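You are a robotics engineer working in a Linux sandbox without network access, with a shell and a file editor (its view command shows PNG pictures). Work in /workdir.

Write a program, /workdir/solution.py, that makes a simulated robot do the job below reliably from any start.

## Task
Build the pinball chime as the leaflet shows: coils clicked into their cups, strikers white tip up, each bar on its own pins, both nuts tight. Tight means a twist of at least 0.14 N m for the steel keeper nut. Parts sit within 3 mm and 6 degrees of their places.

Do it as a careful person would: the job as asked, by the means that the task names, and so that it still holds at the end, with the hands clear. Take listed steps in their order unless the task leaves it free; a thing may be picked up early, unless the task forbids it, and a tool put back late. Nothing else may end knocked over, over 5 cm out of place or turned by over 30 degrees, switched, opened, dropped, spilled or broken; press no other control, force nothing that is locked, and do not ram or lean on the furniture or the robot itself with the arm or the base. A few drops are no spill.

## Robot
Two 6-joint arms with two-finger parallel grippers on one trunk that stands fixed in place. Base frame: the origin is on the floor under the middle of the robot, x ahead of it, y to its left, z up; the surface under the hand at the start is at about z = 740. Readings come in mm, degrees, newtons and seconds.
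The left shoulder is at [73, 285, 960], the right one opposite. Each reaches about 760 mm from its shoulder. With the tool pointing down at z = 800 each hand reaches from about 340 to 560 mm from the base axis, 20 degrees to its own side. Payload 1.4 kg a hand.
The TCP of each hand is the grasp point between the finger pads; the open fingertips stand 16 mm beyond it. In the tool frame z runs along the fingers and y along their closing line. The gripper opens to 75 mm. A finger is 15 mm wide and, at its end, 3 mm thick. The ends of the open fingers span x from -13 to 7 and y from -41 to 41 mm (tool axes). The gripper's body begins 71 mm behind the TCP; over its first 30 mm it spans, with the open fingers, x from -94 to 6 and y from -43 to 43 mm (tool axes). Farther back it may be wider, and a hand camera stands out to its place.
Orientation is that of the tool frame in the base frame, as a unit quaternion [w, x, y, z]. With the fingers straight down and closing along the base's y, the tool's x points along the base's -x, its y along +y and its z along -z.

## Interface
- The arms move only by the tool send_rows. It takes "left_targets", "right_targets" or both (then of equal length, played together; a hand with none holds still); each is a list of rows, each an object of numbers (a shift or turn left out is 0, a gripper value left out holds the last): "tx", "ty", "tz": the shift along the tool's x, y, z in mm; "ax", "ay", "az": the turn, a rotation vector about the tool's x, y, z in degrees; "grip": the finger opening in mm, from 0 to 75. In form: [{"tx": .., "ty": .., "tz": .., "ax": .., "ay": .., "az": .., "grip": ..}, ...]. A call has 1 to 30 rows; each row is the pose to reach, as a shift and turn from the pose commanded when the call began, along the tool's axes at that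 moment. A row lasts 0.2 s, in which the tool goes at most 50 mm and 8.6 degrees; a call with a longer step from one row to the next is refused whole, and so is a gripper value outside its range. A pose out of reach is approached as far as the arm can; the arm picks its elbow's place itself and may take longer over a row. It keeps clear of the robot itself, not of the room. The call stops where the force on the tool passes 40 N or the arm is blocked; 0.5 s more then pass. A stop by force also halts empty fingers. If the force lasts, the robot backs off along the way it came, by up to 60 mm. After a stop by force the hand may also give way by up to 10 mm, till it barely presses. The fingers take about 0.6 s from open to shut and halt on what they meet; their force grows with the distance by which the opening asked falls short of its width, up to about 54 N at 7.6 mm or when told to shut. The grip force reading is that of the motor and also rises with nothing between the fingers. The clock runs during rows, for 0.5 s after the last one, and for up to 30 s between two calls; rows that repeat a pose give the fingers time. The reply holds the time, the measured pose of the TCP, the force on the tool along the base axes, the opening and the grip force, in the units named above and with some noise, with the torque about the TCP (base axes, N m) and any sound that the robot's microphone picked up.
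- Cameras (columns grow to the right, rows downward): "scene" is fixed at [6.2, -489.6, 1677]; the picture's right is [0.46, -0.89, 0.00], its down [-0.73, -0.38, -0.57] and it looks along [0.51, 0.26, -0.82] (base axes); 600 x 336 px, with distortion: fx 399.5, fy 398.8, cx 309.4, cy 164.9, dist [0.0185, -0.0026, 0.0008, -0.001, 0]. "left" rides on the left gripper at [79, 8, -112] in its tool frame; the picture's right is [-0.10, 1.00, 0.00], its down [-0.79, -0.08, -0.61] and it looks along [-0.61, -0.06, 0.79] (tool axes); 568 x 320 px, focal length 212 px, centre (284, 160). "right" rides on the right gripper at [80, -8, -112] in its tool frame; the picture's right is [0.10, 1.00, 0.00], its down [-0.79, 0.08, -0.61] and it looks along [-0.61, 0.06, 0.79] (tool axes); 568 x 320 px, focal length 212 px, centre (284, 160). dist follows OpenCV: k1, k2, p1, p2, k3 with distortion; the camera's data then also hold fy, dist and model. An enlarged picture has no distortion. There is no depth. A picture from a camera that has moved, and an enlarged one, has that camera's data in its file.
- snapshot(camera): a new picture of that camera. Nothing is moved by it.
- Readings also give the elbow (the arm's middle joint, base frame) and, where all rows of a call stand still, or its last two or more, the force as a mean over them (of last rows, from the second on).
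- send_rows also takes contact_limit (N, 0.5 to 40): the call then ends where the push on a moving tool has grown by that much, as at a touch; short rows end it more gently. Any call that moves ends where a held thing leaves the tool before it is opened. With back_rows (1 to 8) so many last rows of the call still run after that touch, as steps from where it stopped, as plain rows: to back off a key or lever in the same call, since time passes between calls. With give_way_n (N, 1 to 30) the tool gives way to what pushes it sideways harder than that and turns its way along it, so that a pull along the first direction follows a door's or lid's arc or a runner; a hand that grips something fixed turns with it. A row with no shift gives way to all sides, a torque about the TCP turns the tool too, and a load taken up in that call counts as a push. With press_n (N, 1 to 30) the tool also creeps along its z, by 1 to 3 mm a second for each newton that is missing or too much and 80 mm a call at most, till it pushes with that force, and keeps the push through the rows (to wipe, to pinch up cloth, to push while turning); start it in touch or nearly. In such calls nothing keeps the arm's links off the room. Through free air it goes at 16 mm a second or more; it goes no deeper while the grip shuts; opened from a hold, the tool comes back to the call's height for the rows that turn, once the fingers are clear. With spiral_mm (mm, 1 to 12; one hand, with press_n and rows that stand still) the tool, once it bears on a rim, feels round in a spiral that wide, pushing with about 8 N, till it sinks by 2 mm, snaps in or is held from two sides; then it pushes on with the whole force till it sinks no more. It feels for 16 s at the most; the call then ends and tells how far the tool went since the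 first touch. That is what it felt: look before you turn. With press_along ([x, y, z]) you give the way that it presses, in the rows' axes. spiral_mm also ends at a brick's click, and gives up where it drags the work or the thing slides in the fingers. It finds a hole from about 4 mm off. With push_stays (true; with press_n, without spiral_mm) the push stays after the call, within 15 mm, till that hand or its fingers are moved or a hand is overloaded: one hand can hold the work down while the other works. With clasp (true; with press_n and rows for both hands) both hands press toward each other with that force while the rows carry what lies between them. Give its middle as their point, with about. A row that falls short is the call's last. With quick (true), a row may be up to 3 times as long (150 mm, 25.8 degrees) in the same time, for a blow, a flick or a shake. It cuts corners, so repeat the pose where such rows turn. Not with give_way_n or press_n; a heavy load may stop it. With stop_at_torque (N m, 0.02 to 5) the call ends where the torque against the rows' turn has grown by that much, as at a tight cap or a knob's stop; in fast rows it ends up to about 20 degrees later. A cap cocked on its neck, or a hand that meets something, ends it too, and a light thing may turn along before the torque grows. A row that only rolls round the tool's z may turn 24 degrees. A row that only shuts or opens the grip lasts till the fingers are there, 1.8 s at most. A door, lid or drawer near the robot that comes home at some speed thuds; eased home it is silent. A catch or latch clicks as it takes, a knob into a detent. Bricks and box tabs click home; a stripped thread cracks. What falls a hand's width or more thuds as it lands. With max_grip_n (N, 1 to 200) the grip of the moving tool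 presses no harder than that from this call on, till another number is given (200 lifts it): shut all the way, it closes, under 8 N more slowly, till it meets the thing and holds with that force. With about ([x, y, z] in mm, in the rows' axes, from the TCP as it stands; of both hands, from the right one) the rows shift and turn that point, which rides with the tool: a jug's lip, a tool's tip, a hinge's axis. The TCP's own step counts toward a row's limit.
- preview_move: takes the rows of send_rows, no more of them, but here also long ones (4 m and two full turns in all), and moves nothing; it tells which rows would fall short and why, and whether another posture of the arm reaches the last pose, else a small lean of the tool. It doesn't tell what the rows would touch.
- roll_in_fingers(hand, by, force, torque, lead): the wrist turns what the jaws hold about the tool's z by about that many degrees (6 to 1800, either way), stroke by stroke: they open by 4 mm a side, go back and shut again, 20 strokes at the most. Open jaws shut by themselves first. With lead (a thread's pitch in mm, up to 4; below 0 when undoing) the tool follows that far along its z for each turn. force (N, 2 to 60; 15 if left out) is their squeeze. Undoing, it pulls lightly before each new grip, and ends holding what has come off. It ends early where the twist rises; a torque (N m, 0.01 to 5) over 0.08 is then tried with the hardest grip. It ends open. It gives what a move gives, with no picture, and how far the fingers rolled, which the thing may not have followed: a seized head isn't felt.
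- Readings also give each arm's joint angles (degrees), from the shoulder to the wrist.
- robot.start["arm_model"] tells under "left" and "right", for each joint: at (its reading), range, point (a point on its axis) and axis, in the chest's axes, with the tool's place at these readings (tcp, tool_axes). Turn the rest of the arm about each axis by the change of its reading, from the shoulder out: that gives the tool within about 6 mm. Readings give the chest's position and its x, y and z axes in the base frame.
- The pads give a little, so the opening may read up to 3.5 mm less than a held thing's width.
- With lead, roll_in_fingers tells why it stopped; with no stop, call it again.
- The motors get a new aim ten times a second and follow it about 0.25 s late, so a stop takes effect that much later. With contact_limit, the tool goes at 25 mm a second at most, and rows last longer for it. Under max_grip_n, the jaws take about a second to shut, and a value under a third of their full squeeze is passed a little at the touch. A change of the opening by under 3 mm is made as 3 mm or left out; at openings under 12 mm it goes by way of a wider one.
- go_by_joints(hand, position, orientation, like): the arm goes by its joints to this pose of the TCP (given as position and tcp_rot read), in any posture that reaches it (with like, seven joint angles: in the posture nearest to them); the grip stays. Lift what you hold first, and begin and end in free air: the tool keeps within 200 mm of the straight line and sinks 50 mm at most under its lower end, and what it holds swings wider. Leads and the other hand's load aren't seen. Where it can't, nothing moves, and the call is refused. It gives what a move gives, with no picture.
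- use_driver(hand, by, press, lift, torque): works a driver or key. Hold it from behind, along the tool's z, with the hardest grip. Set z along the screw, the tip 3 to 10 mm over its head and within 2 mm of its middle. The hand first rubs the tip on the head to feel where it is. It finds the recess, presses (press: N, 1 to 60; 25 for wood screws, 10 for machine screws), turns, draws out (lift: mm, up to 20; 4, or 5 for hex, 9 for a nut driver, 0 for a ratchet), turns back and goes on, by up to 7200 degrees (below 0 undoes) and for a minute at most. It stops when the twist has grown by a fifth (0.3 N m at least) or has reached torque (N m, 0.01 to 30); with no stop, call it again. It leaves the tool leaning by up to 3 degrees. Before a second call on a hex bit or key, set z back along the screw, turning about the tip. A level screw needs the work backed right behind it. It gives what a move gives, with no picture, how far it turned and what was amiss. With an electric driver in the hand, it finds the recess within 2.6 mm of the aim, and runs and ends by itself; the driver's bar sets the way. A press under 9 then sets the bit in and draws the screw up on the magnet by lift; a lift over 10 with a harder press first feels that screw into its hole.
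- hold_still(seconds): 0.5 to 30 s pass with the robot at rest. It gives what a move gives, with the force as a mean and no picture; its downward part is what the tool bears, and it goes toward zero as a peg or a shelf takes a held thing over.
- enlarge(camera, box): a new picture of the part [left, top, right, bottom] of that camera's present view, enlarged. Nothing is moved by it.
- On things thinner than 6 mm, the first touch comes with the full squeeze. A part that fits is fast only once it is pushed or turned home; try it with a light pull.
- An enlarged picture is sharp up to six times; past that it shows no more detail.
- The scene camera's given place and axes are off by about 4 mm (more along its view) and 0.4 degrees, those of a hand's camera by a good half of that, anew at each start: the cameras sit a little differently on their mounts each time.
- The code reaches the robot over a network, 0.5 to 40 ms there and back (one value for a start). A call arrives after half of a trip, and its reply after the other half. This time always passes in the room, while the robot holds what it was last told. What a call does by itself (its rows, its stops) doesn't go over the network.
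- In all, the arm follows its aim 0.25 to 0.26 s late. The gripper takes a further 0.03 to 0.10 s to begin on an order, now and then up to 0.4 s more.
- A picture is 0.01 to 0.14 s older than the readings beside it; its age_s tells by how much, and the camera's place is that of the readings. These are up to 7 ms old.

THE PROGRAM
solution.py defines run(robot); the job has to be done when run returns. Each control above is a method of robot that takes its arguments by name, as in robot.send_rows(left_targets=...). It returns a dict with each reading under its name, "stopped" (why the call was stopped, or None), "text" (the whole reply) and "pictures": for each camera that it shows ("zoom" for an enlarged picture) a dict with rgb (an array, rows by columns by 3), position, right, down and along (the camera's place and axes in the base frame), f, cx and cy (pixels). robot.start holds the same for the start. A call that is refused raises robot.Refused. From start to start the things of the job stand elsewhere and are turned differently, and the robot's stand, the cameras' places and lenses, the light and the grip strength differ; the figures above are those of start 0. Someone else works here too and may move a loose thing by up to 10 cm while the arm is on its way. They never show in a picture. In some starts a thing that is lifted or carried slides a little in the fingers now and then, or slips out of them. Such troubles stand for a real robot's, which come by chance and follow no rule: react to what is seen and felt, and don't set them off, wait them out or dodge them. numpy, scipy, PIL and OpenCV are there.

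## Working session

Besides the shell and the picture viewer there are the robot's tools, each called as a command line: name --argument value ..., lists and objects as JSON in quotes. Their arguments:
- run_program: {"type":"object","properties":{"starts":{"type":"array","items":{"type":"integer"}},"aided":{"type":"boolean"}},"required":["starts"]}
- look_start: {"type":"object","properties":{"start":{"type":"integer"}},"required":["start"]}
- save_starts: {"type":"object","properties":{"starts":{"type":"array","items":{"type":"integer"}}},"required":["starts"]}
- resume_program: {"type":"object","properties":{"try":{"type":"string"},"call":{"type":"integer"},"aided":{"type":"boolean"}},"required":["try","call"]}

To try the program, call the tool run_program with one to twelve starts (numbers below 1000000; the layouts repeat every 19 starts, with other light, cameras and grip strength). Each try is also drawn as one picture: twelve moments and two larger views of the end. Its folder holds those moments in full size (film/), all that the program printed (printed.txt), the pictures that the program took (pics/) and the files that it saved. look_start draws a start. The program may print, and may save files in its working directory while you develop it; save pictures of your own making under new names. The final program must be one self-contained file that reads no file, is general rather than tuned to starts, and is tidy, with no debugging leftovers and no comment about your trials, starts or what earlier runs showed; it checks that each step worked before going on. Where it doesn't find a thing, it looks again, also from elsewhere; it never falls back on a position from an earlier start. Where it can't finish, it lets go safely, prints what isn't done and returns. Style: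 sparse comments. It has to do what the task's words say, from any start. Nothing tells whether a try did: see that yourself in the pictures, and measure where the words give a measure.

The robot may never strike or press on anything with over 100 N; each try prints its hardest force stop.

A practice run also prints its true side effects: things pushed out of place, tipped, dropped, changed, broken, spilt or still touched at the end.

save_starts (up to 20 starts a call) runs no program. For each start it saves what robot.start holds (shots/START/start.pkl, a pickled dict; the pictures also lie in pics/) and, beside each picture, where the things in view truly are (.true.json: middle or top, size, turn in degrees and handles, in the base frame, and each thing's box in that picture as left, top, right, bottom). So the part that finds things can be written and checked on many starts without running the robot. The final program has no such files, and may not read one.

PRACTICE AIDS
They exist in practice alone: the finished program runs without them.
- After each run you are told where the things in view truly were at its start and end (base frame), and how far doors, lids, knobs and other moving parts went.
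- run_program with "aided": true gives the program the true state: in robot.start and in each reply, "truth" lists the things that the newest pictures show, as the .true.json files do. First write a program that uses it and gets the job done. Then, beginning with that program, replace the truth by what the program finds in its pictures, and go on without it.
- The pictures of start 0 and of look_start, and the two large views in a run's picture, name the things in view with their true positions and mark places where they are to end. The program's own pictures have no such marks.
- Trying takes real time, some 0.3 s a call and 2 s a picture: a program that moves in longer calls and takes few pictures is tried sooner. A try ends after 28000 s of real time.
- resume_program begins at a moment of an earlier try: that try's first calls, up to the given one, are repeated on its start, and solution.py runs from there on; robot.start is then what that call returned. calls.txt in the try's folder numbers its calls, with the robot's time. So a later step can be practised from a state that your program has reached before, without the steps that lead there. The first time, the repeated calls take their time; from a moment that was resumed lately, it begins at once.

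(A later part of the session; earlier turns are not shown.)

```bash
cd /workdir; ls; wc -l src/*.py *.py; cat mk.sh hook.py; cat src/a_geo.py src/b_vis.py
```

```text
__pycache__
ba0.py
cal1.py
cal2.py
dev.py
e1.py
f1.py
f2.py
f3.py
hook.py
kin.py
lay.py
mk.sh
mont.py
mos.py
pics
runs
shots
solution.py
src
start0
t1.py
tmp
   95 src/a_geo.py
  299 src/b_vis.py
  132 src/c_parts.py
  225 src/d_arm.py
   36 ba0.py
   36 cal1.py
   69 cal2.py
   68 dev.py
   44 e1.py
   20 f1.py
   23 f2.py
   43 f3.py
   24 hook.py
   41 kin.py
   10 lay.py
   15 mont.py
   17 mos.py
  819 solution.py
   17 t1.py
 2033 total
#!/bin/sh
cd /workdir; cat src/*.py hook.py "$@" > solution.py; python3 -m py_compile solution.py

# ---- development hooks
import pickle as _pk, time as _tm, traceback as _tb
np.set_printoptions(precision=2,suppress=True,linewidth=220)
class Rec:
    def __init__(s,robot,verbose=True):
        s._r=robot;s.start=robot.start;s.Refused=robot.Refused;s.n=0;s.verbose=verbose;s.truth={};s._t(robot.start)
    def _t(s,r):
        for t in r.get('truth',[]) or []:
            s.truth.setdefault(t['name'],[])
        s.last_truth=r.get('truth') or getattr(s,'last_truth',[])
    def __getattr__(s,name):
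        f=getattr(s._r,name)
        def g(**k):
            r=f(**k);s.n+=1;s._t(r)
            if s.verbose and name not in('snapshot','enlarge'):
                known=('left_','right_','chest ','time_s')
                extra=[l for l in r['text'].split('\n') if not l.startswith(known) and 'joints allow' not in l]
                opts={a:b for a,b in k.items() if not a.endswith('_targets') and a!='seconds'}
                h='left' if 'left_targets' in k or k.get('hand')=='left' else 'right'
                if extra or r['stopped'] or (opts and set(opts)!={'max_grip_n'}) or s.verbose>1:
                    print(f'   #{s.n} t={r.get("time_s")} {name} {h} {opts} p={r.get(h+"_position")} F={r.get(h+"_wrist_force")} M={r.get(h+"_torque")} w={r.get(h+"_grip_width")} gf={r.get(h+"_grip_force")}',r['stopped'],extra)
            return r
        return g
"""Builds the pinball chime: coils, strikers, bars, keeper strip, nuts.

Every pick and every placement is servoed with a hand camera: edge models of the parts are
fitted to its pictures, so the held part and its seat are measured in the same view.
"""
import cv2
import numpy as np
from scipy.spatial import ConvexHull
from scipy.spatial.transform import Rotation

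UP = np.array([0.0, 0.0, 1.0])


# ---------------------------------------------------------------- poses

def rot(v):
    return cv2.Rodrigues(np.radians(np.asarray(v, float)))[0]


def rotvec(R):
    return Rotation.from_matrix(R[:3, :3]).as_rotvec(degrees=True)


def pose(p=(0, 0, 0), R=None):
    T = np.eye(4)
    T[:3, 3] = p
    if R is not None:
        T[:3, :3] = R
    return T


def flat(x, y, z, yaw=0.0):
    return pose((x, y, z), rot((0, 0, yaw)))


def inv(T):
    return pose(-T[:3, :3].T @ T[:3, 3], T[:3, :3].T)


def apply(T, P):
    return np.asarray(P, float) @ T[:3, :3].T + T[:3, 3]


def nudge(T, d):
    """T shifted and turned along its own axes."""
    return T @ pose(d[:3], rot(d[3:]))


def gap(A, B):
    """The nudge that takes A to B."""
    D = inv(A) @ B
    return np.r_[D[:3, 3], rotvec(D)]


def unit(v):
    v = np.asarray(v, float)
    return v / np.maximum(np.linalg.norm(v, axis=-1, keepdims=True), 1e-9)


def norm(v):
    return float(np.linalg.norm(v))


def wrap(a, period=360.0):
    return (a + period / 2) % period - period / 2


def yaw_of(T):
    return float(np.degrees(np.arctan2(T[1, 0], T[0, 0])))


def lean_of(T):
    return float(np.degrees(np.arccos(np.clip(T[2, 2], -1, 1))))


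def bearing(v):
    return float(np.degrees(np.arctan2(v[1], v[0])))


def downward(heading, tilt):
    """Tool axes: the fingers point down, leaning by tilt toward heading, and close level."""
    return rot((0, 0, heading)) @ rot((0, -tilt, 0)) @ np.diag([-1.0, 1.0, -1.0])


def heading_of(T):
    return bearing(T[:3, 1]) - 90


def tilt_of(T):
    return float(np.degrees(np.arctan2(-T[2, 0], -T[2, 2])))


def raised(T, dz):
    return pose((0, 0, dz)) @ T


# ---------------------------------------------------------------- edge models

# How a surface differs from what lies beside it: brightness, red over green, yellow over blue.
LIGHT, DARK, RED, YELLOW, ANY = (1, 0, 0), (-1, 0, 0), (0, 1, 0), (0, 0, 1), (0, 0, 0)
CHANNELS = np.array([[1 / 3, 1 / 3, 1 / 3], [1, -1, 0], [0.5, 0.5, -1]], np.float32)
FAR, BOTH, NEAR = 1, 0, -1


class Shape:
    """Edge samples and occluding solids of an upright thing, in its own axes."""

    def __init__(self):
        self.marks = np.zeros((0, 14))
        self.walls = np.zeros((0, 9))
        self.rods = np.zeros((0, 5))
        self.boxes = np.zeros((0, 6))

    def mark(self, points, tangent, outward, tone, side=BOTH, weight=1.0):
        n = len(points)
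        rows = [np.broadcast_to(np.asarray(v, float), (n, 3)) for v in (points, tangent, outward, tone)]
        self.marks = np.vstack([self.marks, np.c_[np.hstack(rows), np.full(n, side), np.full(n, weight)]])

    def circle(self, x, y, z, r, tone, side=BOTH, hole=False, weight=1.0, n=None):
        n = n or int(np.clip(round(r) * 4, 16, 40))
        a = (np.arange(n) + 0.5) * 2 * np.pi / n
        out = np.c_[np.cos(a), np.sin(a), 0 * a]
        self.mark(out * r + (x, y, z), np.cross(UP, out), -out if hole else out, tone, side, weight)

    def line(self, a, b, outward, tone, side=BOTH, step=5.0, weight=1.0):
        a, b = np.array(a, float), np.array(b, float)
        n = max(2, round(norm(b - a) / step))
        self.mark(a + ((np.arange(n) + 0.5) / n)[:, None] * (b - a), unit(b - a), outward, tone, side, weight)

    def outline(self, x, y, z, w, l, corner, tone, side=BOTH, step=5.0, weight=1.0):
        c = np.array([x, y, z], float)
        for s in (-1, 1):
            ends = min(step, (w - 2 * corner) / 5), min(step, (l - 2 * corner) / 5)
            self.line(c + (corner - w / 2, s * l / 2, 0), c + (w / 2 - corner, s * l / 2, 0),
                      (0, s, 0), tone, side, ends[0], weight)
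            self.line(c + (s * w / 2, corner - l / 2, 0), c + (s * w / 2, l / 2 - corner, 0),
                      (s, 0, 0), tone, side, ends[1], weight)

    def wall(self, x, y, z0, z1, r, tone, n=5, weight=1.0):
        zs = z0 + (np.arange(n) + 0.5) / n * (z1 - z0)
        self.walls = np.vstack([self.walls] + [(x, y, z, r, s, *tone, weight) for z in zs for s in (-1, 1)])

    def rod(self, x, y, z0, z1, r):
        self.rods = np.vstack([self.rods, (x, y, z0, z1, r)])

    def box(self, x, y, z0, z1, w, l):
        self.boxes = np.vstack([self.boxes, (x - w / 2, y - l / 2, z0, x + w / 2, y + l / 2, z1)])

    def add(self, other, at, weight=1.0):
        """Includes another shape, shifted by at."""
        x, y, z = at
        marks, walls = other.marks.copy(), other.walls.copy()
        marks[:, :3] += at
        walls[:, :3] += at
        marks[:, -1] *= weight
        walls[:, -1] *= weight
        if weight:
            self.marks, self.walls = np.vstack([self.marks, marks]), np.vstack([self.walls, walls])
        self.rods = np.vstack([self.rods, other.rods + (x, y, z, z, 0)])
        self.boxes = np.vstack([self.boxes, other.boxes + (x, y, z, x, y, z)])
        return self

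    def edges(self, eye):
        """Points, tangents, outward ways, tones, weights, and which of them face the eye."""
        m, w = self.marks, self.walls
        facing = np.sum(unit(m[:, :3] - eye) * m[:, 6:9], 1)
        shown = (m[:, 12] == BOTH) | (facing * m[:, 12] > 0.03)
        to_eye = eye[:2] - w[:, :2]
        a = np.arctan2(to_eye[:, 1], to_eye[:, 0])
        a = a + w[:, 4] * np.arccos(np.minimum(w[:, 3] / np.maximum(np.hypot(*to_eye.T), 1e-6), 1))
        out = np.c_[np.cos(a), np.sin(a), 0 * a]
        return (np.vstack([m[:, :3], w[:, :3] + out * w[:, 3:4]]),
                np.vstack([m[:, 3:6], np.tile(UP, (len(w), 1))]), np.vstack([m[:, 6:9], out]),
                np.vstack([m[:, 9:12], w[:, 5:8]]), np.r_[m[:, 13], w[:, 8]],
                np.r_[shown, np.hypot(*to_eye.T) > 2 * w[:, 3]])

    def hides(self, P, eye, grow=-0.2):
        """Which points a solid hides from the eye."""
        D = eye - P
        D = np.where(np.abs(D) < 1e-6, 1e-6, D)[:, None]
        P = P[:, None]
        r = self.rods
        o = P[..., :2] - r[:, :2]
        a, b = np.sum(D[..., :2] ** 2, -1), np.sum(o * D[..., :2], -1)
        root = b * b - a * (np.sum(o * o, -1) - (r[:, 4] + grow) ** 2)
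        half = np.sqrt(np.maximum(root, 0))
        t0, t1 = (r[:, 2] - grow - P[..., 2]) / D[..., 2], (r[:, 3] + grow - P[..., 2]) / D[..., 2]
        first = np.maximum(np.maximum((-b - half) / a, np.minimum(t0, t1)), 0)
        last = np.minimum(np.minimum((-b + half) / a, np.maximum(t0, t1)), 1)
        hidden = ((root > 0) & (first < last)).any(1)
        t0, t1 = (self.boxes[:, :3] - grow - P) / D, (self.boxes[:, 3:] + grow - P) / D
        first, last = np.minimum(t0, t1).max(-1), np.maximum(t0, t1).min(-1)
        return hidden | (np.maximum(first, 0) < np.minimum(last, 1)).any(1)


# ---------------------------------------------------------------- pictures

class Picture:
    def __init__(self, data):
        self.rgb = np.asarray(data["rgb"])
        self.f, self.c = float(data["f"]), np.array([data["cx"], data["cy"]], float) - 0.5
        self.size = np.array(self.rgb.shape[1::-1])
        self.tones = cv2.GaussianBlur(self.rgb.astype(np.float32) @ CHANNELS.T, (0, 0), 0.8)
        U, _, V = np.linalg.svd(np.array([data["right"], data["down"], data["along"]], float).T)
        self.pose = pose(data["position"], U @ V)

    def project(self, X):
        return self.f * X[..., :2] / np.maximum(X[..., 2:], 1e-3) + self.c

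    def holds(self, X, margin):
        uv = self.project(X)
        return (X[..., 2] > 10) & (uv >= margin).all(-1) & (uv <= self.size - 1 - margin).all(-1)

    def sample(self, uv):
        uv = uv.astype(np.float32)
        return cv2.remap(self.tones, uv[..., 0], uv[..., 1], cv2.INTER_LINEAR, borderMode=cv2.BORDER_REPLICATE)


class View:
    """Pictures from one camera place, and what is known to stand in the way."""

    def __init__(self, pictures, veil=()):
        self.pictures = sorted(pictures, key=lambda p: p.f)
        self.veil = list(veil)
        self.solids = []

    def veiled(self, X):
        u = X[:, :2] / np.maximum(X[:, 2:], 1e-3)
        hidden = np.zeros(len(X), bool)
        for hull in self.veil:
            e = np.roll(hull, -1, 0) - hull
            d = u[:, None] - hull
            hidden |= (e[:, 0] * d[..., 1] - e[:, 1] * d[..., 0] >= 0).all(1)
        return hidden

    def blocked(self, X):
        hidden = self.veiled(X)
        for shape, T in self.solids:
            back = inv(T)
            hidden |= shape.hides(apply(back, X), back[:3, 3], 1.0)
        return hidden

    def source(self, X, margin=4):
        """For each point the sharpest picture that shows it, or -1."""
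        which = np.full(X.shape[:-1], -1)
        for k, picture in enumerate(self.pictures):
            which[picture.holds(X, margin)] = k
        return which

    def tones(self, X):
        which = self.source(X, 0)
        out = np.zeros(X.shape, np.float32)
        for k, picture in enumerate(self.pictures):
            if (which == k).any():
                out[which == k] = picture.sample(picture.project(X))[which == k]
        return out, which

    def visible(self, shape, T):
        """The edge samples of a shape at T (camera axes) that can be seen."""
        eye = inv(T)[:3, 3]
        P, tangent, out, tone, weight, shown = shape.edges(eye)
        X = apply(T, P)
        u = X[:, :2] / np.maximum(X[:, 2:], 1e-3)
        along, across = ((v @ T[:3, :3].T) for v in (tangent, out))
        along, across = (v[:, :2] - u * v[:, 2:] for v in (along, across))
        normal = unit(along[:, ::-1] * (1, -1))
        normal *= np.where(np.sum(normal * across, 1) < 0, -1, 1)[:, None]
        shown = shown & (self.source(X) >= 0) & (np.hypot(*along.T) > 0.15)
        k = np.flatnonzero(shown)
        k = k[~(shape.hides(P[k] + 0.4 * out[k], eye) | self.blocked(X[k]))]
        return k, P[k], X[k], normal[k], tone[k], weight[k]

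    def find_edges(self, X, normal, tone, reach):
        """Offsets (mm) and strengths of the likeliest steps across each expected edge."""
        offset, strength = np.zeros((len(X), 4)), np.zeros((len(X), 4))
        which, grain = self.source(X), np.ones(len(X))
        for k, picture in enumerate(self.pictures):
            i = np.flatnonzero(which == k)
            if not len(i):
                continue
            grain[i] = X[i, 2] / picture.f
            half = int(np.clip(reach / np.median(grain[i]), 3, 50)) + 2
            s = np.arange(-half, half + 1)
            uv = picture.project(X[i])[:, None] + s[:, None] * normal[i, None]
            side = 1.5 * normal[i, None, ::-1] * (1, -1)
            line = (picture.sample(uv) + picture.sample(uv + side) + picture.sample(uv - side)) / 3
            step = (line[:, :-2] - line[:, 2:]) / (line[:, 1:-1, :1] + 25)
            r = np.where(tone[i].any(1)[:, None], np.sum(step * tone[i, None], -1),
                         np.sqrt(np.sum(step ** 2 * (1, 0.5, 0.3), -1)))
            a, b, c = r[:, :-2], r[:, 1:-1], r[:, 2:]
            peak = np.where((b > a) & (b >= c) & (b > 0), b, 0)
            peak = peak * (peak > 0.3 * cv2.dilate(peak, np.ones((1, 9), np.uint8)))
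            place = s[2:-2] + 0.5 * (a - c) / np.minimum(a - 2 * b + c, -1e-6)
            best = np.argsort(-peak * np.exp(-(s[2:-2] / half) ** 2), 1)[:, :4]
            peak = np.take_along_axis(peak, best, 1)
            offset[i] = np.where(peak > 0, np.take_along_axis(place, best, 1), 0) * grain[i, None]
            strength[i] = peak ** 3 / (peak ** 3 + 0.055 ** 3)
        return offset, strength, grain


class Fit:
    """A shape's pose in camera axes, refined on the edges of a view.

    sigma is the trust in the start pose along the shape's axes (mm, degrees), about pivot.
    """

    def __init__(self, view, shape, T, sigma, reach, pivot=(0, 0, 0)):
        self.T, self.score, self.count, self.info = T, 0.0, 0, np.zeros((6, 6))
        shift = pose(pivot)
        start, prior = T @ shift, np.diag(1 / np.asarray(sigma, float) ** 2)
        T, width = start, reach / 2
        for _ in range(14):
            _, P, X, normal, tone, weight = view.visible(shape, T @ inv(shift))
            if len(P) < 6:
                return
            offset, strength, grain = view.find_edges(X, normal, tone, 2.5 * width)
            sharp = 0.1 + 0.7 * grain
            way = np.c_[normal, -np.sum(normal * X[:, :2], 1) / X[:, 2]] @ T[:3, :3]
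            J = np.c_[way, np.radians(np.cross(P - pivot, way))]
            away, d = gap(start, T), np.zeros(6)
            spread = np.maximum(width, sharp)[:, None]
            for _ in range(4):
                like = strength * np.exp(-0.5 * ((offset - (J @ d)[:, None]) / spread) ** 2)
                total = like.sum(1)
                aim = (like * offset).sum(1) / np.maximum(total, 1e-9)
                w = weight * total / (total + 0.25) / np.maximum(0.4 * width, sharp) ** 2 / 4
                info = J.T @ (J * w[:, None])
                d = np.linalg.solve(info + prior, J.T @ (w * aim) - prior @ away)
            T = nudge(T, d)
            if width < 0.2 and np.abs(J @ d).mean() < 0.02:
                break
            width *= 0.6
        self.points, self.near = P, (strength * np.exp(
            -0.5 * ((offset - (J @ d)[:, None]) / (1.3 * sharp[:, None])) ** 2)).max(1)
        self.T, self.info, self.count = T @ inv(shift), info, len(P)
        self.score = float(self.near @ weight / weight.sum())
        self.spread = np.sqrt(np.diag(np.linalg.inv(info + prior)))


def seek(view, camera, shape, centre, reach, yaws, cell=2.0, count=4):
    """Likely poses of an upright shape within reach of centre, by edge matching on level planes."""
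    eye = camera[:3, 3] - centre
    marks = shape.marks[shape.marks[:, 13] > 0]
    pad = int(np.hypot(marks[:, 0], marks[:, 1]).max() / cell) + 2
    n = int(reach / cell)
    grid = np.arange(-n - pad, n + pad + 1) * cell
    gx, gy = np.meshgrid(grid + centre[0], grid + centre[1])
    slopes, maps = {}, {}

    def response(z, tone, sector):
        if z not in slopes:
            X = apply(inv(camera), np.dstack([gx, gy, np.full(gx.shape, centre[2] + z)]))
            tones, which = view.tones(X)
            seen = np.where(view.veiled(X.reshape(-1, 3)).reshape(gx.shape), 0, which + 1).astype(np.uint8)
            box = np.ones((3, 3), np.uint8)
            whole = (seen > 0) & (cv2.dilate(seen, box) == cv2.erode(seen, box))
            scale = whole[..., None] / (cv2.blur(tones[..., 0], (3, 3))[..., None] + 25) / 4
            slopes[z] = [(cv2.Sobel(tones, -1, *d) * scale).astype(np.float32) for d in ((1, 0), (0, 1))], seen > 0
        if (z, tone, sector) not in maps:
            (sx, sy), seen = slopes[z]
            c, s = np.float32(np.cos(sector * np.pi / 8)), np.float32(np.sin(sector * np.pi / 8))
            across, along = -(c * sx + s * sy), c * sy - s * sx
            if any(tone):
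                r = across @ np.float32(tone) - 1.2 * np.abs(along @ np.float32(tone))
            else:
                w = np.float32((1, 0.5, 0.3))
                r = np.sqrt(across ** 2 @ w) - 1.2 * np.sqrt(along ** 2 @ w)
            r = cv2.dilate(np.clip(r * 120, 0, 12).astype(np.uint8), np.ones((3, 3), np.uint8))
            maps[z, tone, sector] = np.where(seen, r, 4).astype(np.uint16)
        return maps[z, tone, sector]

    best, turn = np.zeros((2 * n + 1,) * 2), np.zeros((2 * n + 1,) * 2)
    for yaw in yaws:
        R = rot((0, 0, yaw))
        local = R.T @ eye
        facing = np.sum(unit(marks[:, :3] - local) * marks[:, 6:9], 1)
        m = marks[((marks[:, 12] == BOTH) | (facing * marks[:, 12] > 0))
                  & ~shape.hides(marks[:, :3] + 0.4 * marks[:, 6:9], local)]
        share = np.cumsum(m[:, 13])
        m = m[np.searchsorted(share, np.linspace(0, share[-1], 140, endpoint=False))]
        total = np.zeros(best.shape, np.uint16)
        for p, out, tone in zip(m[:, :3] @ R.T, m[:, 6:9] @ R.T, m[:, 9:12]):
            i, j = np.round(p[:2] / cell).astype(int) + pad
            r = response(round(p[2] / cell) * cell, tuple(tone), round(bearing(out) / 22.5) % 16)
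            total += r[j:j + 2 * n + 1, i:i + 2 * n + 1]
        total = cv2.blur(total.astype(np.float32), (3, 3))
        turn, best = np.where(total > best, yaw, turn), np.maximum(total, best)
    found = []
    for _ in range(count):
        j, i = np.unravel_index(best.argmax(), best.shape)
        found.append(flat(centre[0] + (i - n) * cell, centre[1] + (j - n) * cell, centre[2], turn[j, i]))
        cv2.circle(best, (int(i), int(j)), int(3 + 4 / cell), 0, -1)
    return found
```

```bash
cd /workdir; cat src/c_parts.py src/d_arm.py; cat dev.py; cat e1.py
```

```text
# ---------------------------------------------------------------- the parts (mm; origins at their feet)

TABLE = 740.0
PLATE, RING, GROMMET, PIN_TOP, SHOULDER, STUD_TOP = 6.0, 12.6, 66.2, 80.0, 72.7, 87.5
BLOCK_TOP, RAILS = 21.0, 14.0
BACK_ROW, STUD_X, THREAD_PITCH = 40.0, 100.0, 0.8
# Per note: its place across the frame, the length of its bar and the span of the bar's holes.
NOTES = {"long": (-56.0, 170.0, 94.0), "medium": (0.0, 150.0, 83.0), "short": (56.0, 130.0, 72.0)}
GREY = (0, 0, -1)
WHITE = (1, 0, -0.5)


def frame_shape(cups):
    s = Shape()
    s.box(0, 0, 0, PLATE, 230, 140)
    s.outline(0, 0, PLATE, 230, 140, 7, RED, FAR, 4)
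    s.outline(0, 0, PLATE, 230, 140, 7, ANY, NEAR, 4)
    for name, (x, _, span) in NOTES.items():
        if name in cups:
            s.circle(x, BACK_ROW - span / 2, RING, 19.48, LIGHT)
            s.circle(x, BACK_ROW - span / 2, RING, 16.26, LIGHT, hole=True)
        s.rod(x, BACK_ROW - span / 2, PLATE, RING - 0.5, 16 if name in cups else 19.4)
        s.outline(x + 18.05, -61.94, PLATE, 20.34, 8.28, 0.5, LIGHT)
        for y in (BACK_ROW - span, BACK_ROW):
            s.rod(x, y, PLATE, GROMMET - 2.8, 4.5)
            s.wall(x, y, 22, GROMMET - 3, 4.5, ANY, weight=0.5)
            s.rod(x, y, GROMMET - 2.84, GROMMET, 6.78)
            s.circle(x, y, GROMMET, 6.78, RED, FAR)
            s.circle(x, y, GROMMET - 2.84, 6.78, RED, NEAR)
            s.rod(x, y, GROMMET, PIN_TOP - 0.7, 2.5)
            s.wall(x, y, GROMMET, PIN_TOP - 1.5, 2.54, ANY, 6)
            s.circle(x, y, PIN_TOP - 0.94, 2.51, ANY, FAR)
    for x in (-STUD_X, STUD_X):
        s.rod(x, BACK_ROW, PLATE, SHOULDER, 6)
        s.wall(x, BACK_ROW, 22, SHOULDER, 6.0, ANY, 8)
        s.circle(x, BACK_ROW, SHOULDER, 6.0, ANY)
        s.rod(x, BACK_ROW, SHOULDER, STUD_TOP - 0.7, 2.4)
        s.wall(x, BACK_ROW, SHOULDER, STUD_TOP - 1.5, 2.42, ANY, 8)
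        s.circle(x, BACK_ROW, STUD_TOP - 0.93, 2.5, ANY, FAR)
    return s


def block_shape():
    s = Shape()
    s.box(0, 0, 0, BLOCK_TOP, 190, 200)
    s.outline(0, 0, BLOCK_TOP, 190, 200, 6, YELLOW, FAR, 4)
    s.outline(0, 0, BLOCK_TOP, 190, 200, 6, ANY, NEAR, 4)
    s.outline(0, 0, 1, 190, 200, 6, YELLOW, NEAR, 6)
    return s


def coil_shape():
    s = Shape()
    s.rod(0, 0, 0, 37, 15.45)
    s.rod(0, 0, 37, 39.8, 15.9)
    s.circle(0, 0, 39.7, 15.9, LIGHT, FAR)
    s.circle(0, 0, 39.7, 5.65, LIGHT, hole=True)
    s.circle(0, 0, 37.0, 15.9, LIGHT, NEAR)
    s.wall(0, 0, 6, 34, 15.48, YELLOW, 12)
    s.circle(0, 0, 35.0, 15.48, (0, 1, -0.5), NEAR)
    s.circle(0, 0, 5.1, 15.48, (0, -1, 0.5), NEAR)
    return s


def striker_shape():
    s = Shape()
    s.rod(0, 0, 0, 53, 5.45)
    s.wall(0, 0, 2, 47, 5.48, ANY, 24)
    s.wall(0, 0, 47.8, 52.3, 5.6, WHITE, 5)
    s.circle(0, 0, 47.7, 5.6, WHITE, NEAR)
    s.circle(0, 0, 55.8, 3.25, LIGHT, FAR)
    s.circle(0, 0, 0.7, 5.48, ANY, NEAR)
    return s


def nut_shape():
    s = Shape()
    s.rod(0, 0, 0, 13.3, 9.5)
    s.circle(0, 0, 13.3, 9.65, ANY)
    s.circle(0, 0, 13.3, 2.59, LIGHT, hole=True, weight=1.5)
    return s


def bar_shape(length, span):
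    s = Shape()
    s.box(0, 0, 0, 4, 31.6, length - 2)
    s.outline(0, 0, 4, 32, length, 4, ANY, step=4)
    s.outline(0, 0, 0, 32, length, 4, ANY, NEAR, step=6, weight=0.5)
    s.marks[np.abs(s.marks[:, 7]) > 0.9, 13] *= 3
    for y in (-span / 2, span / 2):
        s.circle(0, y, 4, 2.98, LIGHT, hole=True, n=24)
    return s


def strip_shape():
    s = Shape()
    s.box(0, 0, 0, 5, 222, 19.6)
    s.outline(0, 0, 5, 224, 20, 4, RED, FAR, 4)
    s.outline(0, 0, 0, 224, 20, 4, RED, NEAR, 4)
    for x, r in ((-STUD_X, 2.95), (-56, 3.46), (0, 3.46), (56, 3.46), (STUD_X, 2.95)):
        s.circle(x, 0, 5, r, RED, hole=True, n=20)
    return s


def finger_shape(width):
    """The fingers' outlines as a hand camera sees them, in tool axes."""
    s = Shape()
    for k in (-1, 1):
        for a, b, out, step in (((7.7, 2.25, 8.5), (7.7, 5.55, -9.5), (0, k, 0), 1.5),
                                ((7.9, 7.07, -16.5), (7.9, 20.9, -49.5), (0, k, 0), 3),
                                ((7.7, 1.0, 11.5), (7.7, 1.6, 11.5), UP, 0.05),
                                ((-17.4, 0, 0.5), (-26.5, 0, -14.5), (0, -k, 0), 2),
                                ((-26.5, 0, -14.5), (-39.5, 0, -34.5), (0, -k, 0), 3)):
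            a, b = ((x, k * (width / 2 + u), z) for x, u, z in (a, b))
            s.line(a, b, out, DARK, step=step)
    return s


def hand_pieces(width):
    """Convex pieces of the fingers, then of the gripper's body and camera, in tool axes."""
    tip = [(8, 0, 12.5), (8, 2.5, 12.5), (5, 0, 16), (-7, 0, 16), (-7, 3, 16), (5, 3, 16)]
    knee = [(8, 0, -12), (8, 6.5, -12), (-26, 0, -12), (-26, 6.5, -12)]
    flare = [(8, 0, -45), (8, 20, -45), (-50, 0, -45), (-50, 20, -45)]
    root = [(8, 0, -71), (8, 26, -71), (8, 25, -56), (-94, 0, -71), (-94, 26, -71), (-94, 26, -60), (-94, 0, -60)]
    pieces = [np.array([(x, k * (width / 2 + u), z) for x, u, z in a + b], float)
              for k in (-1, 1) for a, b in ((tip, knee), (knee, flare), (flare, root))]
    for xs, ys, zs in (((-94, 6), (-43, 43), (-101, -63)), ((-90, -2), (-50, 50), (-200, -80)),
                       ((62, 100), (-24, 24), (-136, -98))):
        pieces.append(np.array([(x, y, z) for x in xs for y in ys for z in zs], float))
    return pieces


# ---------------------------------------------------------------- the arms

class Failed(Exception):
    pass


class Chain:
    """Kinematics of one arm."""
    JOINTS = [0, 1, 3, 4, 5, 6]

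    def __init__(self, model, chest):
        self.zero, self.range, points, axes = (np.array(model[k], float)[self.JOINTS]
                                               for k in ("at", "range", "point", "axis"))
        self.points, self.axes = points + chest, unit(axes)
        U, _, V = np.linalg.svd(np.array(model["tool_axes"], float).T)
        self.tool = pose(np.array(model["tcp"]) + chest, U @ V)
        self.base = self.points[0]

    def forward(self, q):
        """The tool's pose and its Jacobian (base axes, per degree)."""
        R, t, axes, points = np.eye(3), np.zeros(3), np.zeros((6, 3)), np.zeros((6, 3))
        for i in range(6):
            axes[i], points[i] = R @ self.axes[i], R @ self.points[i] + t
            R = R @ rot(self.axes[i] * (q[i] - self.zero[i]))
            t = points[i] - R @ self.points[i]
        T = pose(t, R) @ self.tool
        return T, np.vstack([np.radians(np.cross(axes, T[:3, 3] - points)).T, axes.T])

    def inverse(self, T):
        """Joint angles for a tool pose, or None; they are not held to the joints' ranges."""
        way = bearing(T[:3, 3] - self.base)
        q = np.array([way * self.axes[0, 2], 40, 70, 50, 90, 0])
        start, J = self.forward(q)
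        q[5] = wrap(heading_of(T) - heading_of(start)) * np.sign(J[5, 5])
        scale = np.array([1, 1, 1, 4, 4, 4.0])
        for _ in range(30):
            now, J = self.forward(q)
            e = np.r_[T[:3, 3] - now[:3, 3], np.degrees(cv2.Rodrigues(T[:3, :3] @ now[:3, :3].T)[0][:, 0])] * scale
            if np.abs(e).max() < 0.05:
                return q
            J = J * scale[:, None]
            d = np.linalg.solve(J.T @ J + 0.01 * np.eye(6), J.T @ e)
            q = q + d * min(1, 25 / np.abs(d).max())
            q[2] = max(q[2], 18)
        return None

    def room(self, q):
        """Degrees left to the nearest joint limit, or to a nearly straight elbow."""
        if q is None:
            return -99.0
        return float(min((q - self.range[:, 0]).min(), (self.range[:, 1] - q).min(), q[2] - 24))


class Arm:
    """One arm. Poses are true ones: the readings corrected by joint errors learnt from the camera."""

    def __init__(self, robot, side, state):
        self.robot, self.side, self.state = robot, side, state
        self.chain = Chain(robot.start["arm_model"][side], np.array(robot.start["chest position"], float))
        picture = Picture(robot.start["pictures"][side])
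        self.mount, self.lens = inv(self.read) @ picture.pose, picture
        self.errors = np.zeros(6)
        self.doubt = np.diag([1.0, 1.5, 1.5, 2.0, 2.0, 2.5, 6.0, 6.0, 1.0]) ** 2
        self.anchor, self.anchor_place = None, None
        self.load, self.held = None, None

    def reading(self, name):
        return self.state[f"{self.side}_{name}"]

    @property
    def read(self):
        w, x, y, z = self.reading("tcp_rot")
        return pose(self.reading("position"), Rotation.from_quat([x, y, z, w]).as_matrix())

    @property
    def joints(self):
        return np.array(self.reading("joint angles"), float)[Chain.JOINTS]

    @property
    def width(self):
        return float(self.reading("grip_width"))

    @property
    def force(self):
        return np.array(self.reading("wrist_force"), float)

    @property
    def tool(self):
        q = self.joints
        return self.chain.forward(q + self.errors)[0] @ inv(self.chain.forward(q)[0]) @ self.read

    @property
    def camera(self):
        return self.tool @ self.mount

    def room(self, T):
        q = self.chain.inverse(T)
        return -99.0 if q is None else min(self.chain.room(q - self.errors), q[2] - 22)

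    def as_read(self, T):
        """What the readings will be with the tool at T."""
        q = self.chain.inverse(T)
        q = self.joints if q is None else q - self.errors
        return self.chain.forward(q)[0] @ inv(self.chain.forward(q + self.errors)[0]) @ T

    def take(self, reply):
        self.state.update({k: v for k, v in reply.items() if k != "pictures"})
        return reply

    def send(self, steps, grip=None, **options):
        rows = [dict(zip(("tx", "ty", "tz", "ax", "ay", "az"), map(float, d))) for d in steps]
        if grip is not None:
            for row in rows:
                row["grip"] = float(np.clip(grip, 0, 75))
        return self.take(self.robot.send_rows(**{self.side + "_targets": rows}, **options))

    def between(self, A, B, s):
        """Interpolates with the closing line level and the wrist turning the way its range allows."""
        ways = [bearing(T[:3, 3] - self.chain.base) for T in (A, B)]
        a, b = (way + wrap(heading_of(T) - way) for T, way in zip((A, B), ways))
        Ra, Rb = rot((0, 0, -a)) @ A[:3, :3], rot((0, 0, -b)) @ B[:3, :3]
        return pose(A[:3, 3] + s * (B[:3, 3] - A[:3, 3]),
                    rot((0, 0, a + s * (b - a))) @ Ra @ rot(s * rotvec(Ra.T @ Rb))), abs(b - a)

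    def move(self, *goals, step=30.0, turn=7.0, grip=None, **options):
        """Goes through the poses in straight lines."""
        path, last = [], self.read
        for goal in map(self.as_read, goals):
            d = gap(last, goal)
            swing = max(norm(d[3:]), np.hypot(self.between(last, goal, 0)[1], tilt_of(goal) - tilt_of(last)))
            n = int(np.ceil(max(norm(d[:3]) / step, swing / turn, 1e-3) * 1.15))
            s = np.arange(1, n + 1) / n
            path += [self.between(last, goal, k)[0] for k in 0.75 * s + 0.25 * (1 - np.cos(np.pi * s)) / 2]
            last = goal
        while path:
            start = self.read
            far = [k for k, T in enumerate(path) if k == 30 or norm(gap(start, T)[3:]) > 120]
            n = far[0] if far else len(path)
            reply = self.send([gap(start, T) for T in path[:n]], grip, **options)
            path = path[n:]
            if reply["stopped"]:
                break
        return reply

    def settle(self, goal, point=(0, 0, 0), within=0.4, tries=6, axes=(1, 1, 0.5)):
        """Works against the joints' friction until a point of the tool is where goal has it."""
        for _ in range(tries):
            off = apply(goal, point) - apply(self.tool, point)
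            if norm(off * axes) < within and norm(gap(self.tool, goal)[3:]) < 0.6:
                return True
            self.move(goal)
        return False

    def jaws(self, width, force=None):
        options = {} if force is None else {"max_grip_n": force}
        return self.send([np.zeros(6)] * (2 if width > self.width else 4), width, **options)

    def wait(self, seconds=0.5):
        return self.take(self.robot.hold_still(seconds=seconds))

    def look(self, *details, wide=False):
        """A view with one enlarged picture for each set of points (base frame)."""
        pictures, size = [], self.lens.size.astype(float)
        for points in details:
            X = apply(inv(self.camera), points)
            uv = np.clip(self.lens.project(X[X[:, 2] > 10]), 0, size)
            if not len(uv):
                continue
            span = size * np.clip((np.ptp(uv, axis=0) + 12).dot(np.diag(1 / size)).max(), 1 / 5.5, 1)
            if span[0] > 0.85 * size[0]:
                wide = True
                continue
            corner = np.clip((uv.min(0) + uv.max(0) - span) / 2, 0, size - span)
            box = [int(round(v)) for v in (*corner, *(corner + span))]
            pictures.append(Picture(self.robot.enlarge(camera=self.side, box=box)["pictures"]["zoom"]))
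        if wide or not pictures:
            pictures.append(Picture(self.robot.snapshot(camera=self.side)["pictures"][self.side]))
        veil = []
        for piece in hand_pieces(self.width)[:-1]:
            X = apply(inv(self.mount), piece)
            u = X[:, :2] / np.maximum(X[:, 2:], 5)
            u = (u[:, None] + 0.007 * np.array([(1, 1), (1, -1), (-1, 1), (-1, -1)])).reshape(-1, 2)
            veil.append(u[ConvexHull(u).vertices])
        return View(pictures, veil)

    def find_mount(self):
        """Measures where the camera sits, from its picture of the open fingers."""
        shape = finger_shape(self.width)
        tips = [apply(self.tool, shape.marks[shape.marks[:, 1] * k > 0, :3]) for k in (-1, 1)]
        view = View(self.look(*tips, wide=True).pictures)
        fit = Fit(View(view.pictures[:1]), shape, inv(self.mount), (3, 3, 3, 0.01, 0.01, 0.01), 6)
        fit = Fit(view, shape, fit.T, (2, 2, 2, 0.01, 0.01, 0.01), 1.5)
        good = fit.score > 0.6 and norm(gap(inv(self.mount), fit.T)[:3]) < 12
        if good:
            self.mount = inv(fit.T)
        return good

    def learn(self, thing, fit):
        """Kalman step on the joint errors, from a sighting of a thing that stands level."""
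        if self.anchor is not thing:
            self.anchor, self.anchor_place = thing, np.r_[thing.T[:2, 3], yaw_of(thing.T)]
            self.doubt[6:], self.doubt[:, 6:] = 0, 0
            self.doubt[6:, 6:] = np.diag([8.0, 8.0, 1.5]) ** 2
        self.doubt += np.diag([0.05] * 6 + [0.2, 0.2, 0.05]) ** 2
        q, read = self.joints, self.read

        def mismatch(x):
            tool = self.chain.forward(q + x[:6])[0] @ inv(self.chain.forward(q)[0]) @ read
            return gap(tool @ self.mount @ fit.T, flat(x[6], x[7], thing.level, x[8]))

        x = np.r_[self.errors, self.anchor_place]
        r = mismatch(x)
        H = np.array([mismatch(x + 0.1 * e) - r for e in np.eye(9)]).T / 0.1
        noise = np.linalg.inv(fit.info + 1e-4 * np.eye(6)) + np.diag([1, 1, 1, 0.25, 0.25, 0.25]) ** 2
        if r @ np.linalg.solve(H @ self.doubt @ H.T + noise, r) > 25:
            self.doubt[6:, 6:] += np.diag([200.0, 200.0, 40.0]) ** 2
        S = H @ self.doubt @ H.T + noise
        if r @ np.linalg.solve(S, r) > 60:
            return
        K = self.doubt @ H.T @ np.linalg.inv(S)
        x -= K @ r
        self.doubt -= K @ H @ self.doubt
        self.errors, self.anchor_place = x[:6], x[6:]

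import glob,pickle,os,sys
import numpy as np,cv2
np.set_printoptions(precision=2,suppress=True,linewidth=200)
def source(upto='z'):
    return ''.join(open(f).read() for f in sorted(glob.glob('/workdir/src/*.py')) if os.path.basename(f)[0]<=upto)
exec(compile(source(),'src','exec'))
def canvas(view,S=3):
    b=view.pictures[0];W,H=b.size
    M=cv2.resize(b.rgb,(int(W*S),int(H*S)),interpolation=cv2.INTER_CUBIC)
    F=b.f*S;C=(b.c+.5)*S-.5
    for p in view.pictures[1:]:
        k=F/p.f;A=np.array([[k,0,C[0]-k*p.c[0]],[0,k,C[1]-k*p.c[1]]])
        cv2.warpAffine(p.rgb,A,M.shape[1::-1],M,flags=cv2.INTER_LINEAR,borderMode=cv2.BORDER_TRANSPARENT)
    return M,F,C
def draw(view,items,out=None,S=3,crop=True):
    M,F,C=canvas(view,S);U=[]
    for h in view.veil: cv2.polylines(M,[np.int32(h*F+C)],True,(255,0,255),1)
    for shape,T in items:
        k,P,X,n,tone,w=view.visible(shape,T)
        if not len(k): continue
        off,st,g=view.find_edges(X,n,tone,1.0)
        near=(st*np.exp(-.5*(off/(1.3*(0.1+0.7*g[:,None])))**2)).max(1)
        uv=F*X[:,:2]/X[:,2:]+C;U.append(uv)
        for u,nn,q in zip(uv,n,near):
            t=np.array([nn[1],-nn[0]])*1.5
            cv2.line(M,tuple(np.int32((u-t)*16)),tuple(np.int32((u+t)*16)),(0,255,0) if q>.4 else (255,255,0),1,cv2.LINE_AA,4)
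    if crop and U:
        U=np.vstack(U);a=np.maximum(U.min(0)-25,0).astype(int);b=(U.max(0)+25).astype(int)
        M=M[a[1]:b[1],a[0]:b[0]]
    if out: cv2.imwrite(out,M[...,::-1])
    return M
def tile(ims,out,width=1900):
    rows=[];cur=[];w=0
    for i in ims:
        if w+i.shape[1]>width and cur: rows.append(cur);cur=[];w=0
        cur.append(i);w+=i.shape[1]+4
    rows.append(cur)
    H=sum(max(i.shape[0] for i in r)+4 for r in rows);W=max(sum(i.shape[1]+4 for i in r) for r in rows)
    M=np.zeros((H,W,3),np.uint8);y=0
    for r in rows:
        x=0
        for i in r: M[y:y+i.shape[0],x:x+i.shape[1]]=i;x+=i.shape[1]+4
        y+=max(i.shape[0] for i in r)+4
    cv2.imwrite(out,M[...,::-1])
def calibrate(build,g,free,cases,rounds=4,reach=1.5,sigma=(20,20,20,6,6,6),verbose=True):
    """cases: list of [view,T]; refines geometry g and the poses."""
    for it in range(rounds):
        sh=build(g);A=np.zeros((len(free),)*2);b=np.zeros(len(free));rs=[]
        alts=[build(dict(g,**{k:g[k]+1e-3})) for k in free]
        for c in cases:
            view,T=c[:2]
            f=Fit(view,sh,T,sigma,reach);c[1]=T=f.T
            k,P,X,n,tone,w=view.visible(sh,T)
            wd=max(reach*0.6**it/1.5,0.25)
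            off,st,gr=view.find_edges(X,n,tone,2.5*wd)
            like=st*np.exp(-.5*(off/wd)**2);j=like.argmax(1);tot=like.max(1);aim=off[np.arange(len(j)),j]
            way=np.c_[n,-np.sum(n*X[:,:2],1)/X[:,2]]@T[:3,:3]
            J=np.c_[way,np.radians(np.cross(P,way))];eye=inv(T)[:3,3]
            Jg=np.array([np.sum((a.edges(eye)[0][k]-P)*way,1)/1e-3 for a in alts]).T
            ww=tot/(tot+.25)/(0.1+.7*gr)**2
            H=J.T@(J*ww[:,None])+np.diag(1/np.array(sigma,float)**2);B=J.T@(Jg*ww[:,None])
            A+=Jg.T@(Jg*ww[:,None])-B.T@np.linalg.solve(H,B);b+=Jg.T@(ww*aim)-B.T@np.linalg.solve(H,J.T@(ww*aim))
            rs.append(f.score)
        A+=np.eye(len(free))*.3
        d=np.linalg.solve(A,b);sd=np.sqrt(np.diag(np.linalg.inv(A)))
        for k,x in zip(free,d): g[k]+=x
    if verbose: print(np.array(rs),' '.join(f'{k}={g[k]:.2f}({s:.2f})' for k,s in zip(free,sd)))
    return g
class Th: pass
def run(robot):
    robot=Rec(robot);state={k:v for k,v in robot.start.items() if k!='pictures'}
    L,R=Arm(robot,'left',state),Arm(robot,'right',state)
    t=[t for t in robot.start['truth'] if t['name']=='chime frame'][0]
    F=Th();F.T=flat(*t['centre'][:2],TABLE,t['yaw']);F.level=TABLE;F.shape=frame_shape(NOTES)
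    pts=np.array([(x,y,z) for x in(-115,115) for y in(-70,70) for z in (0,85)])
    def see(a,far=False):
        v=a.look(apply(F.T,pts),apply(a.tool,[(30,30,20),(-30,-30,0)]),wide=far)
        c=[F.T]
        if far: c=seek(v,a.camera,F.shape,F.T[:3,3],40,yaw_of(F.T)+np.arange(-8,9,2))
        f=max((Fit(v,F.shape,inv(a.camera)@T,(8,8,8,3,3,3) if far else (3,3,3,1,1,1),12 if far else 4) for T in c),key=lambda f:f.score)
        pre=gap(F.T,a.camera@f.T)
        a.learn(F,f);F.T=a.camera@f.T
        print('see',round(f.score,2),f.count,'innov',pre,'->',F.T[:3,3],rotvec(F.T),'err',a.errors,'sp',f.spread)
        return f
    a=L
    m0=a.mount.copy()
    a.move(pose((450,130,900),downward(0,10)))
    print(a.find_mount(),gap(inv(m0),inv(a.mount)))
    see(a,True)
    for hd,tl,z in((-40,5,880),(40,5,880),(12,25,880),(12,10,900)):
        a.move(pose((470,100,z),downward(hd,tl)));see(a)
    a.jaws(0,20)
    for hd,tl in ((12,0),(12,15),(12,30),(12,-10)):
        P=apply(F.T,(-95,-35,PLATE))
        a.move(pose(P+(0,0,120),downward(hd,tl)))
        a.move(pose(P+(0,0,30),downward(hd,tl)));see(a);P=apply(F.T,(-95,-35,PLATE))
        a.settle(pose(P+(0,0,22),downward(hd,tl)));see(a)
        print('before',apply(inv(F.T),a.tool[:3,3]),a.force)
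        for k in range(9):
            a.send([np.r_[a.tool[:3,:3].T@(0,0,-1.5),0,0,0]]);rd=a.read[:3,3]
            print('  down',k,apply(inv(F.T),a.tool[:3,3]),a.force)
        see(a);print('touch',tl,tilt_of(inv(F.T)@a.tool),apply(inv(F.T),a.tool[:3,3])-(0,0,PLATE),a.force)
        a.move(raised(a.tool,100))
    # does the frame slide?
    a.move(pose(apply(F.T,(-56,-54,130)),downward(12,0)),grip=30);see(a)
    a.move(pose(apply(F.T,(-56,-54,52)),downward(12,0)));see(a)
    a.settle(pose(apply(F.T,(-56,-54,52)),downward(12,0)));a.jaws(0,30);print('w',a.width)
    for k in range(8):
        a.send([np.r_[a.tool[:3,:3].T@(-1.5,0,0),0,0,0]]);print('  pull',k,a.tool[:3,3],a.force)
        if norm(a.force)>16: break
    see(a)
    a.jaws(30);a.move(raised(a.tool,80));see(a)
```

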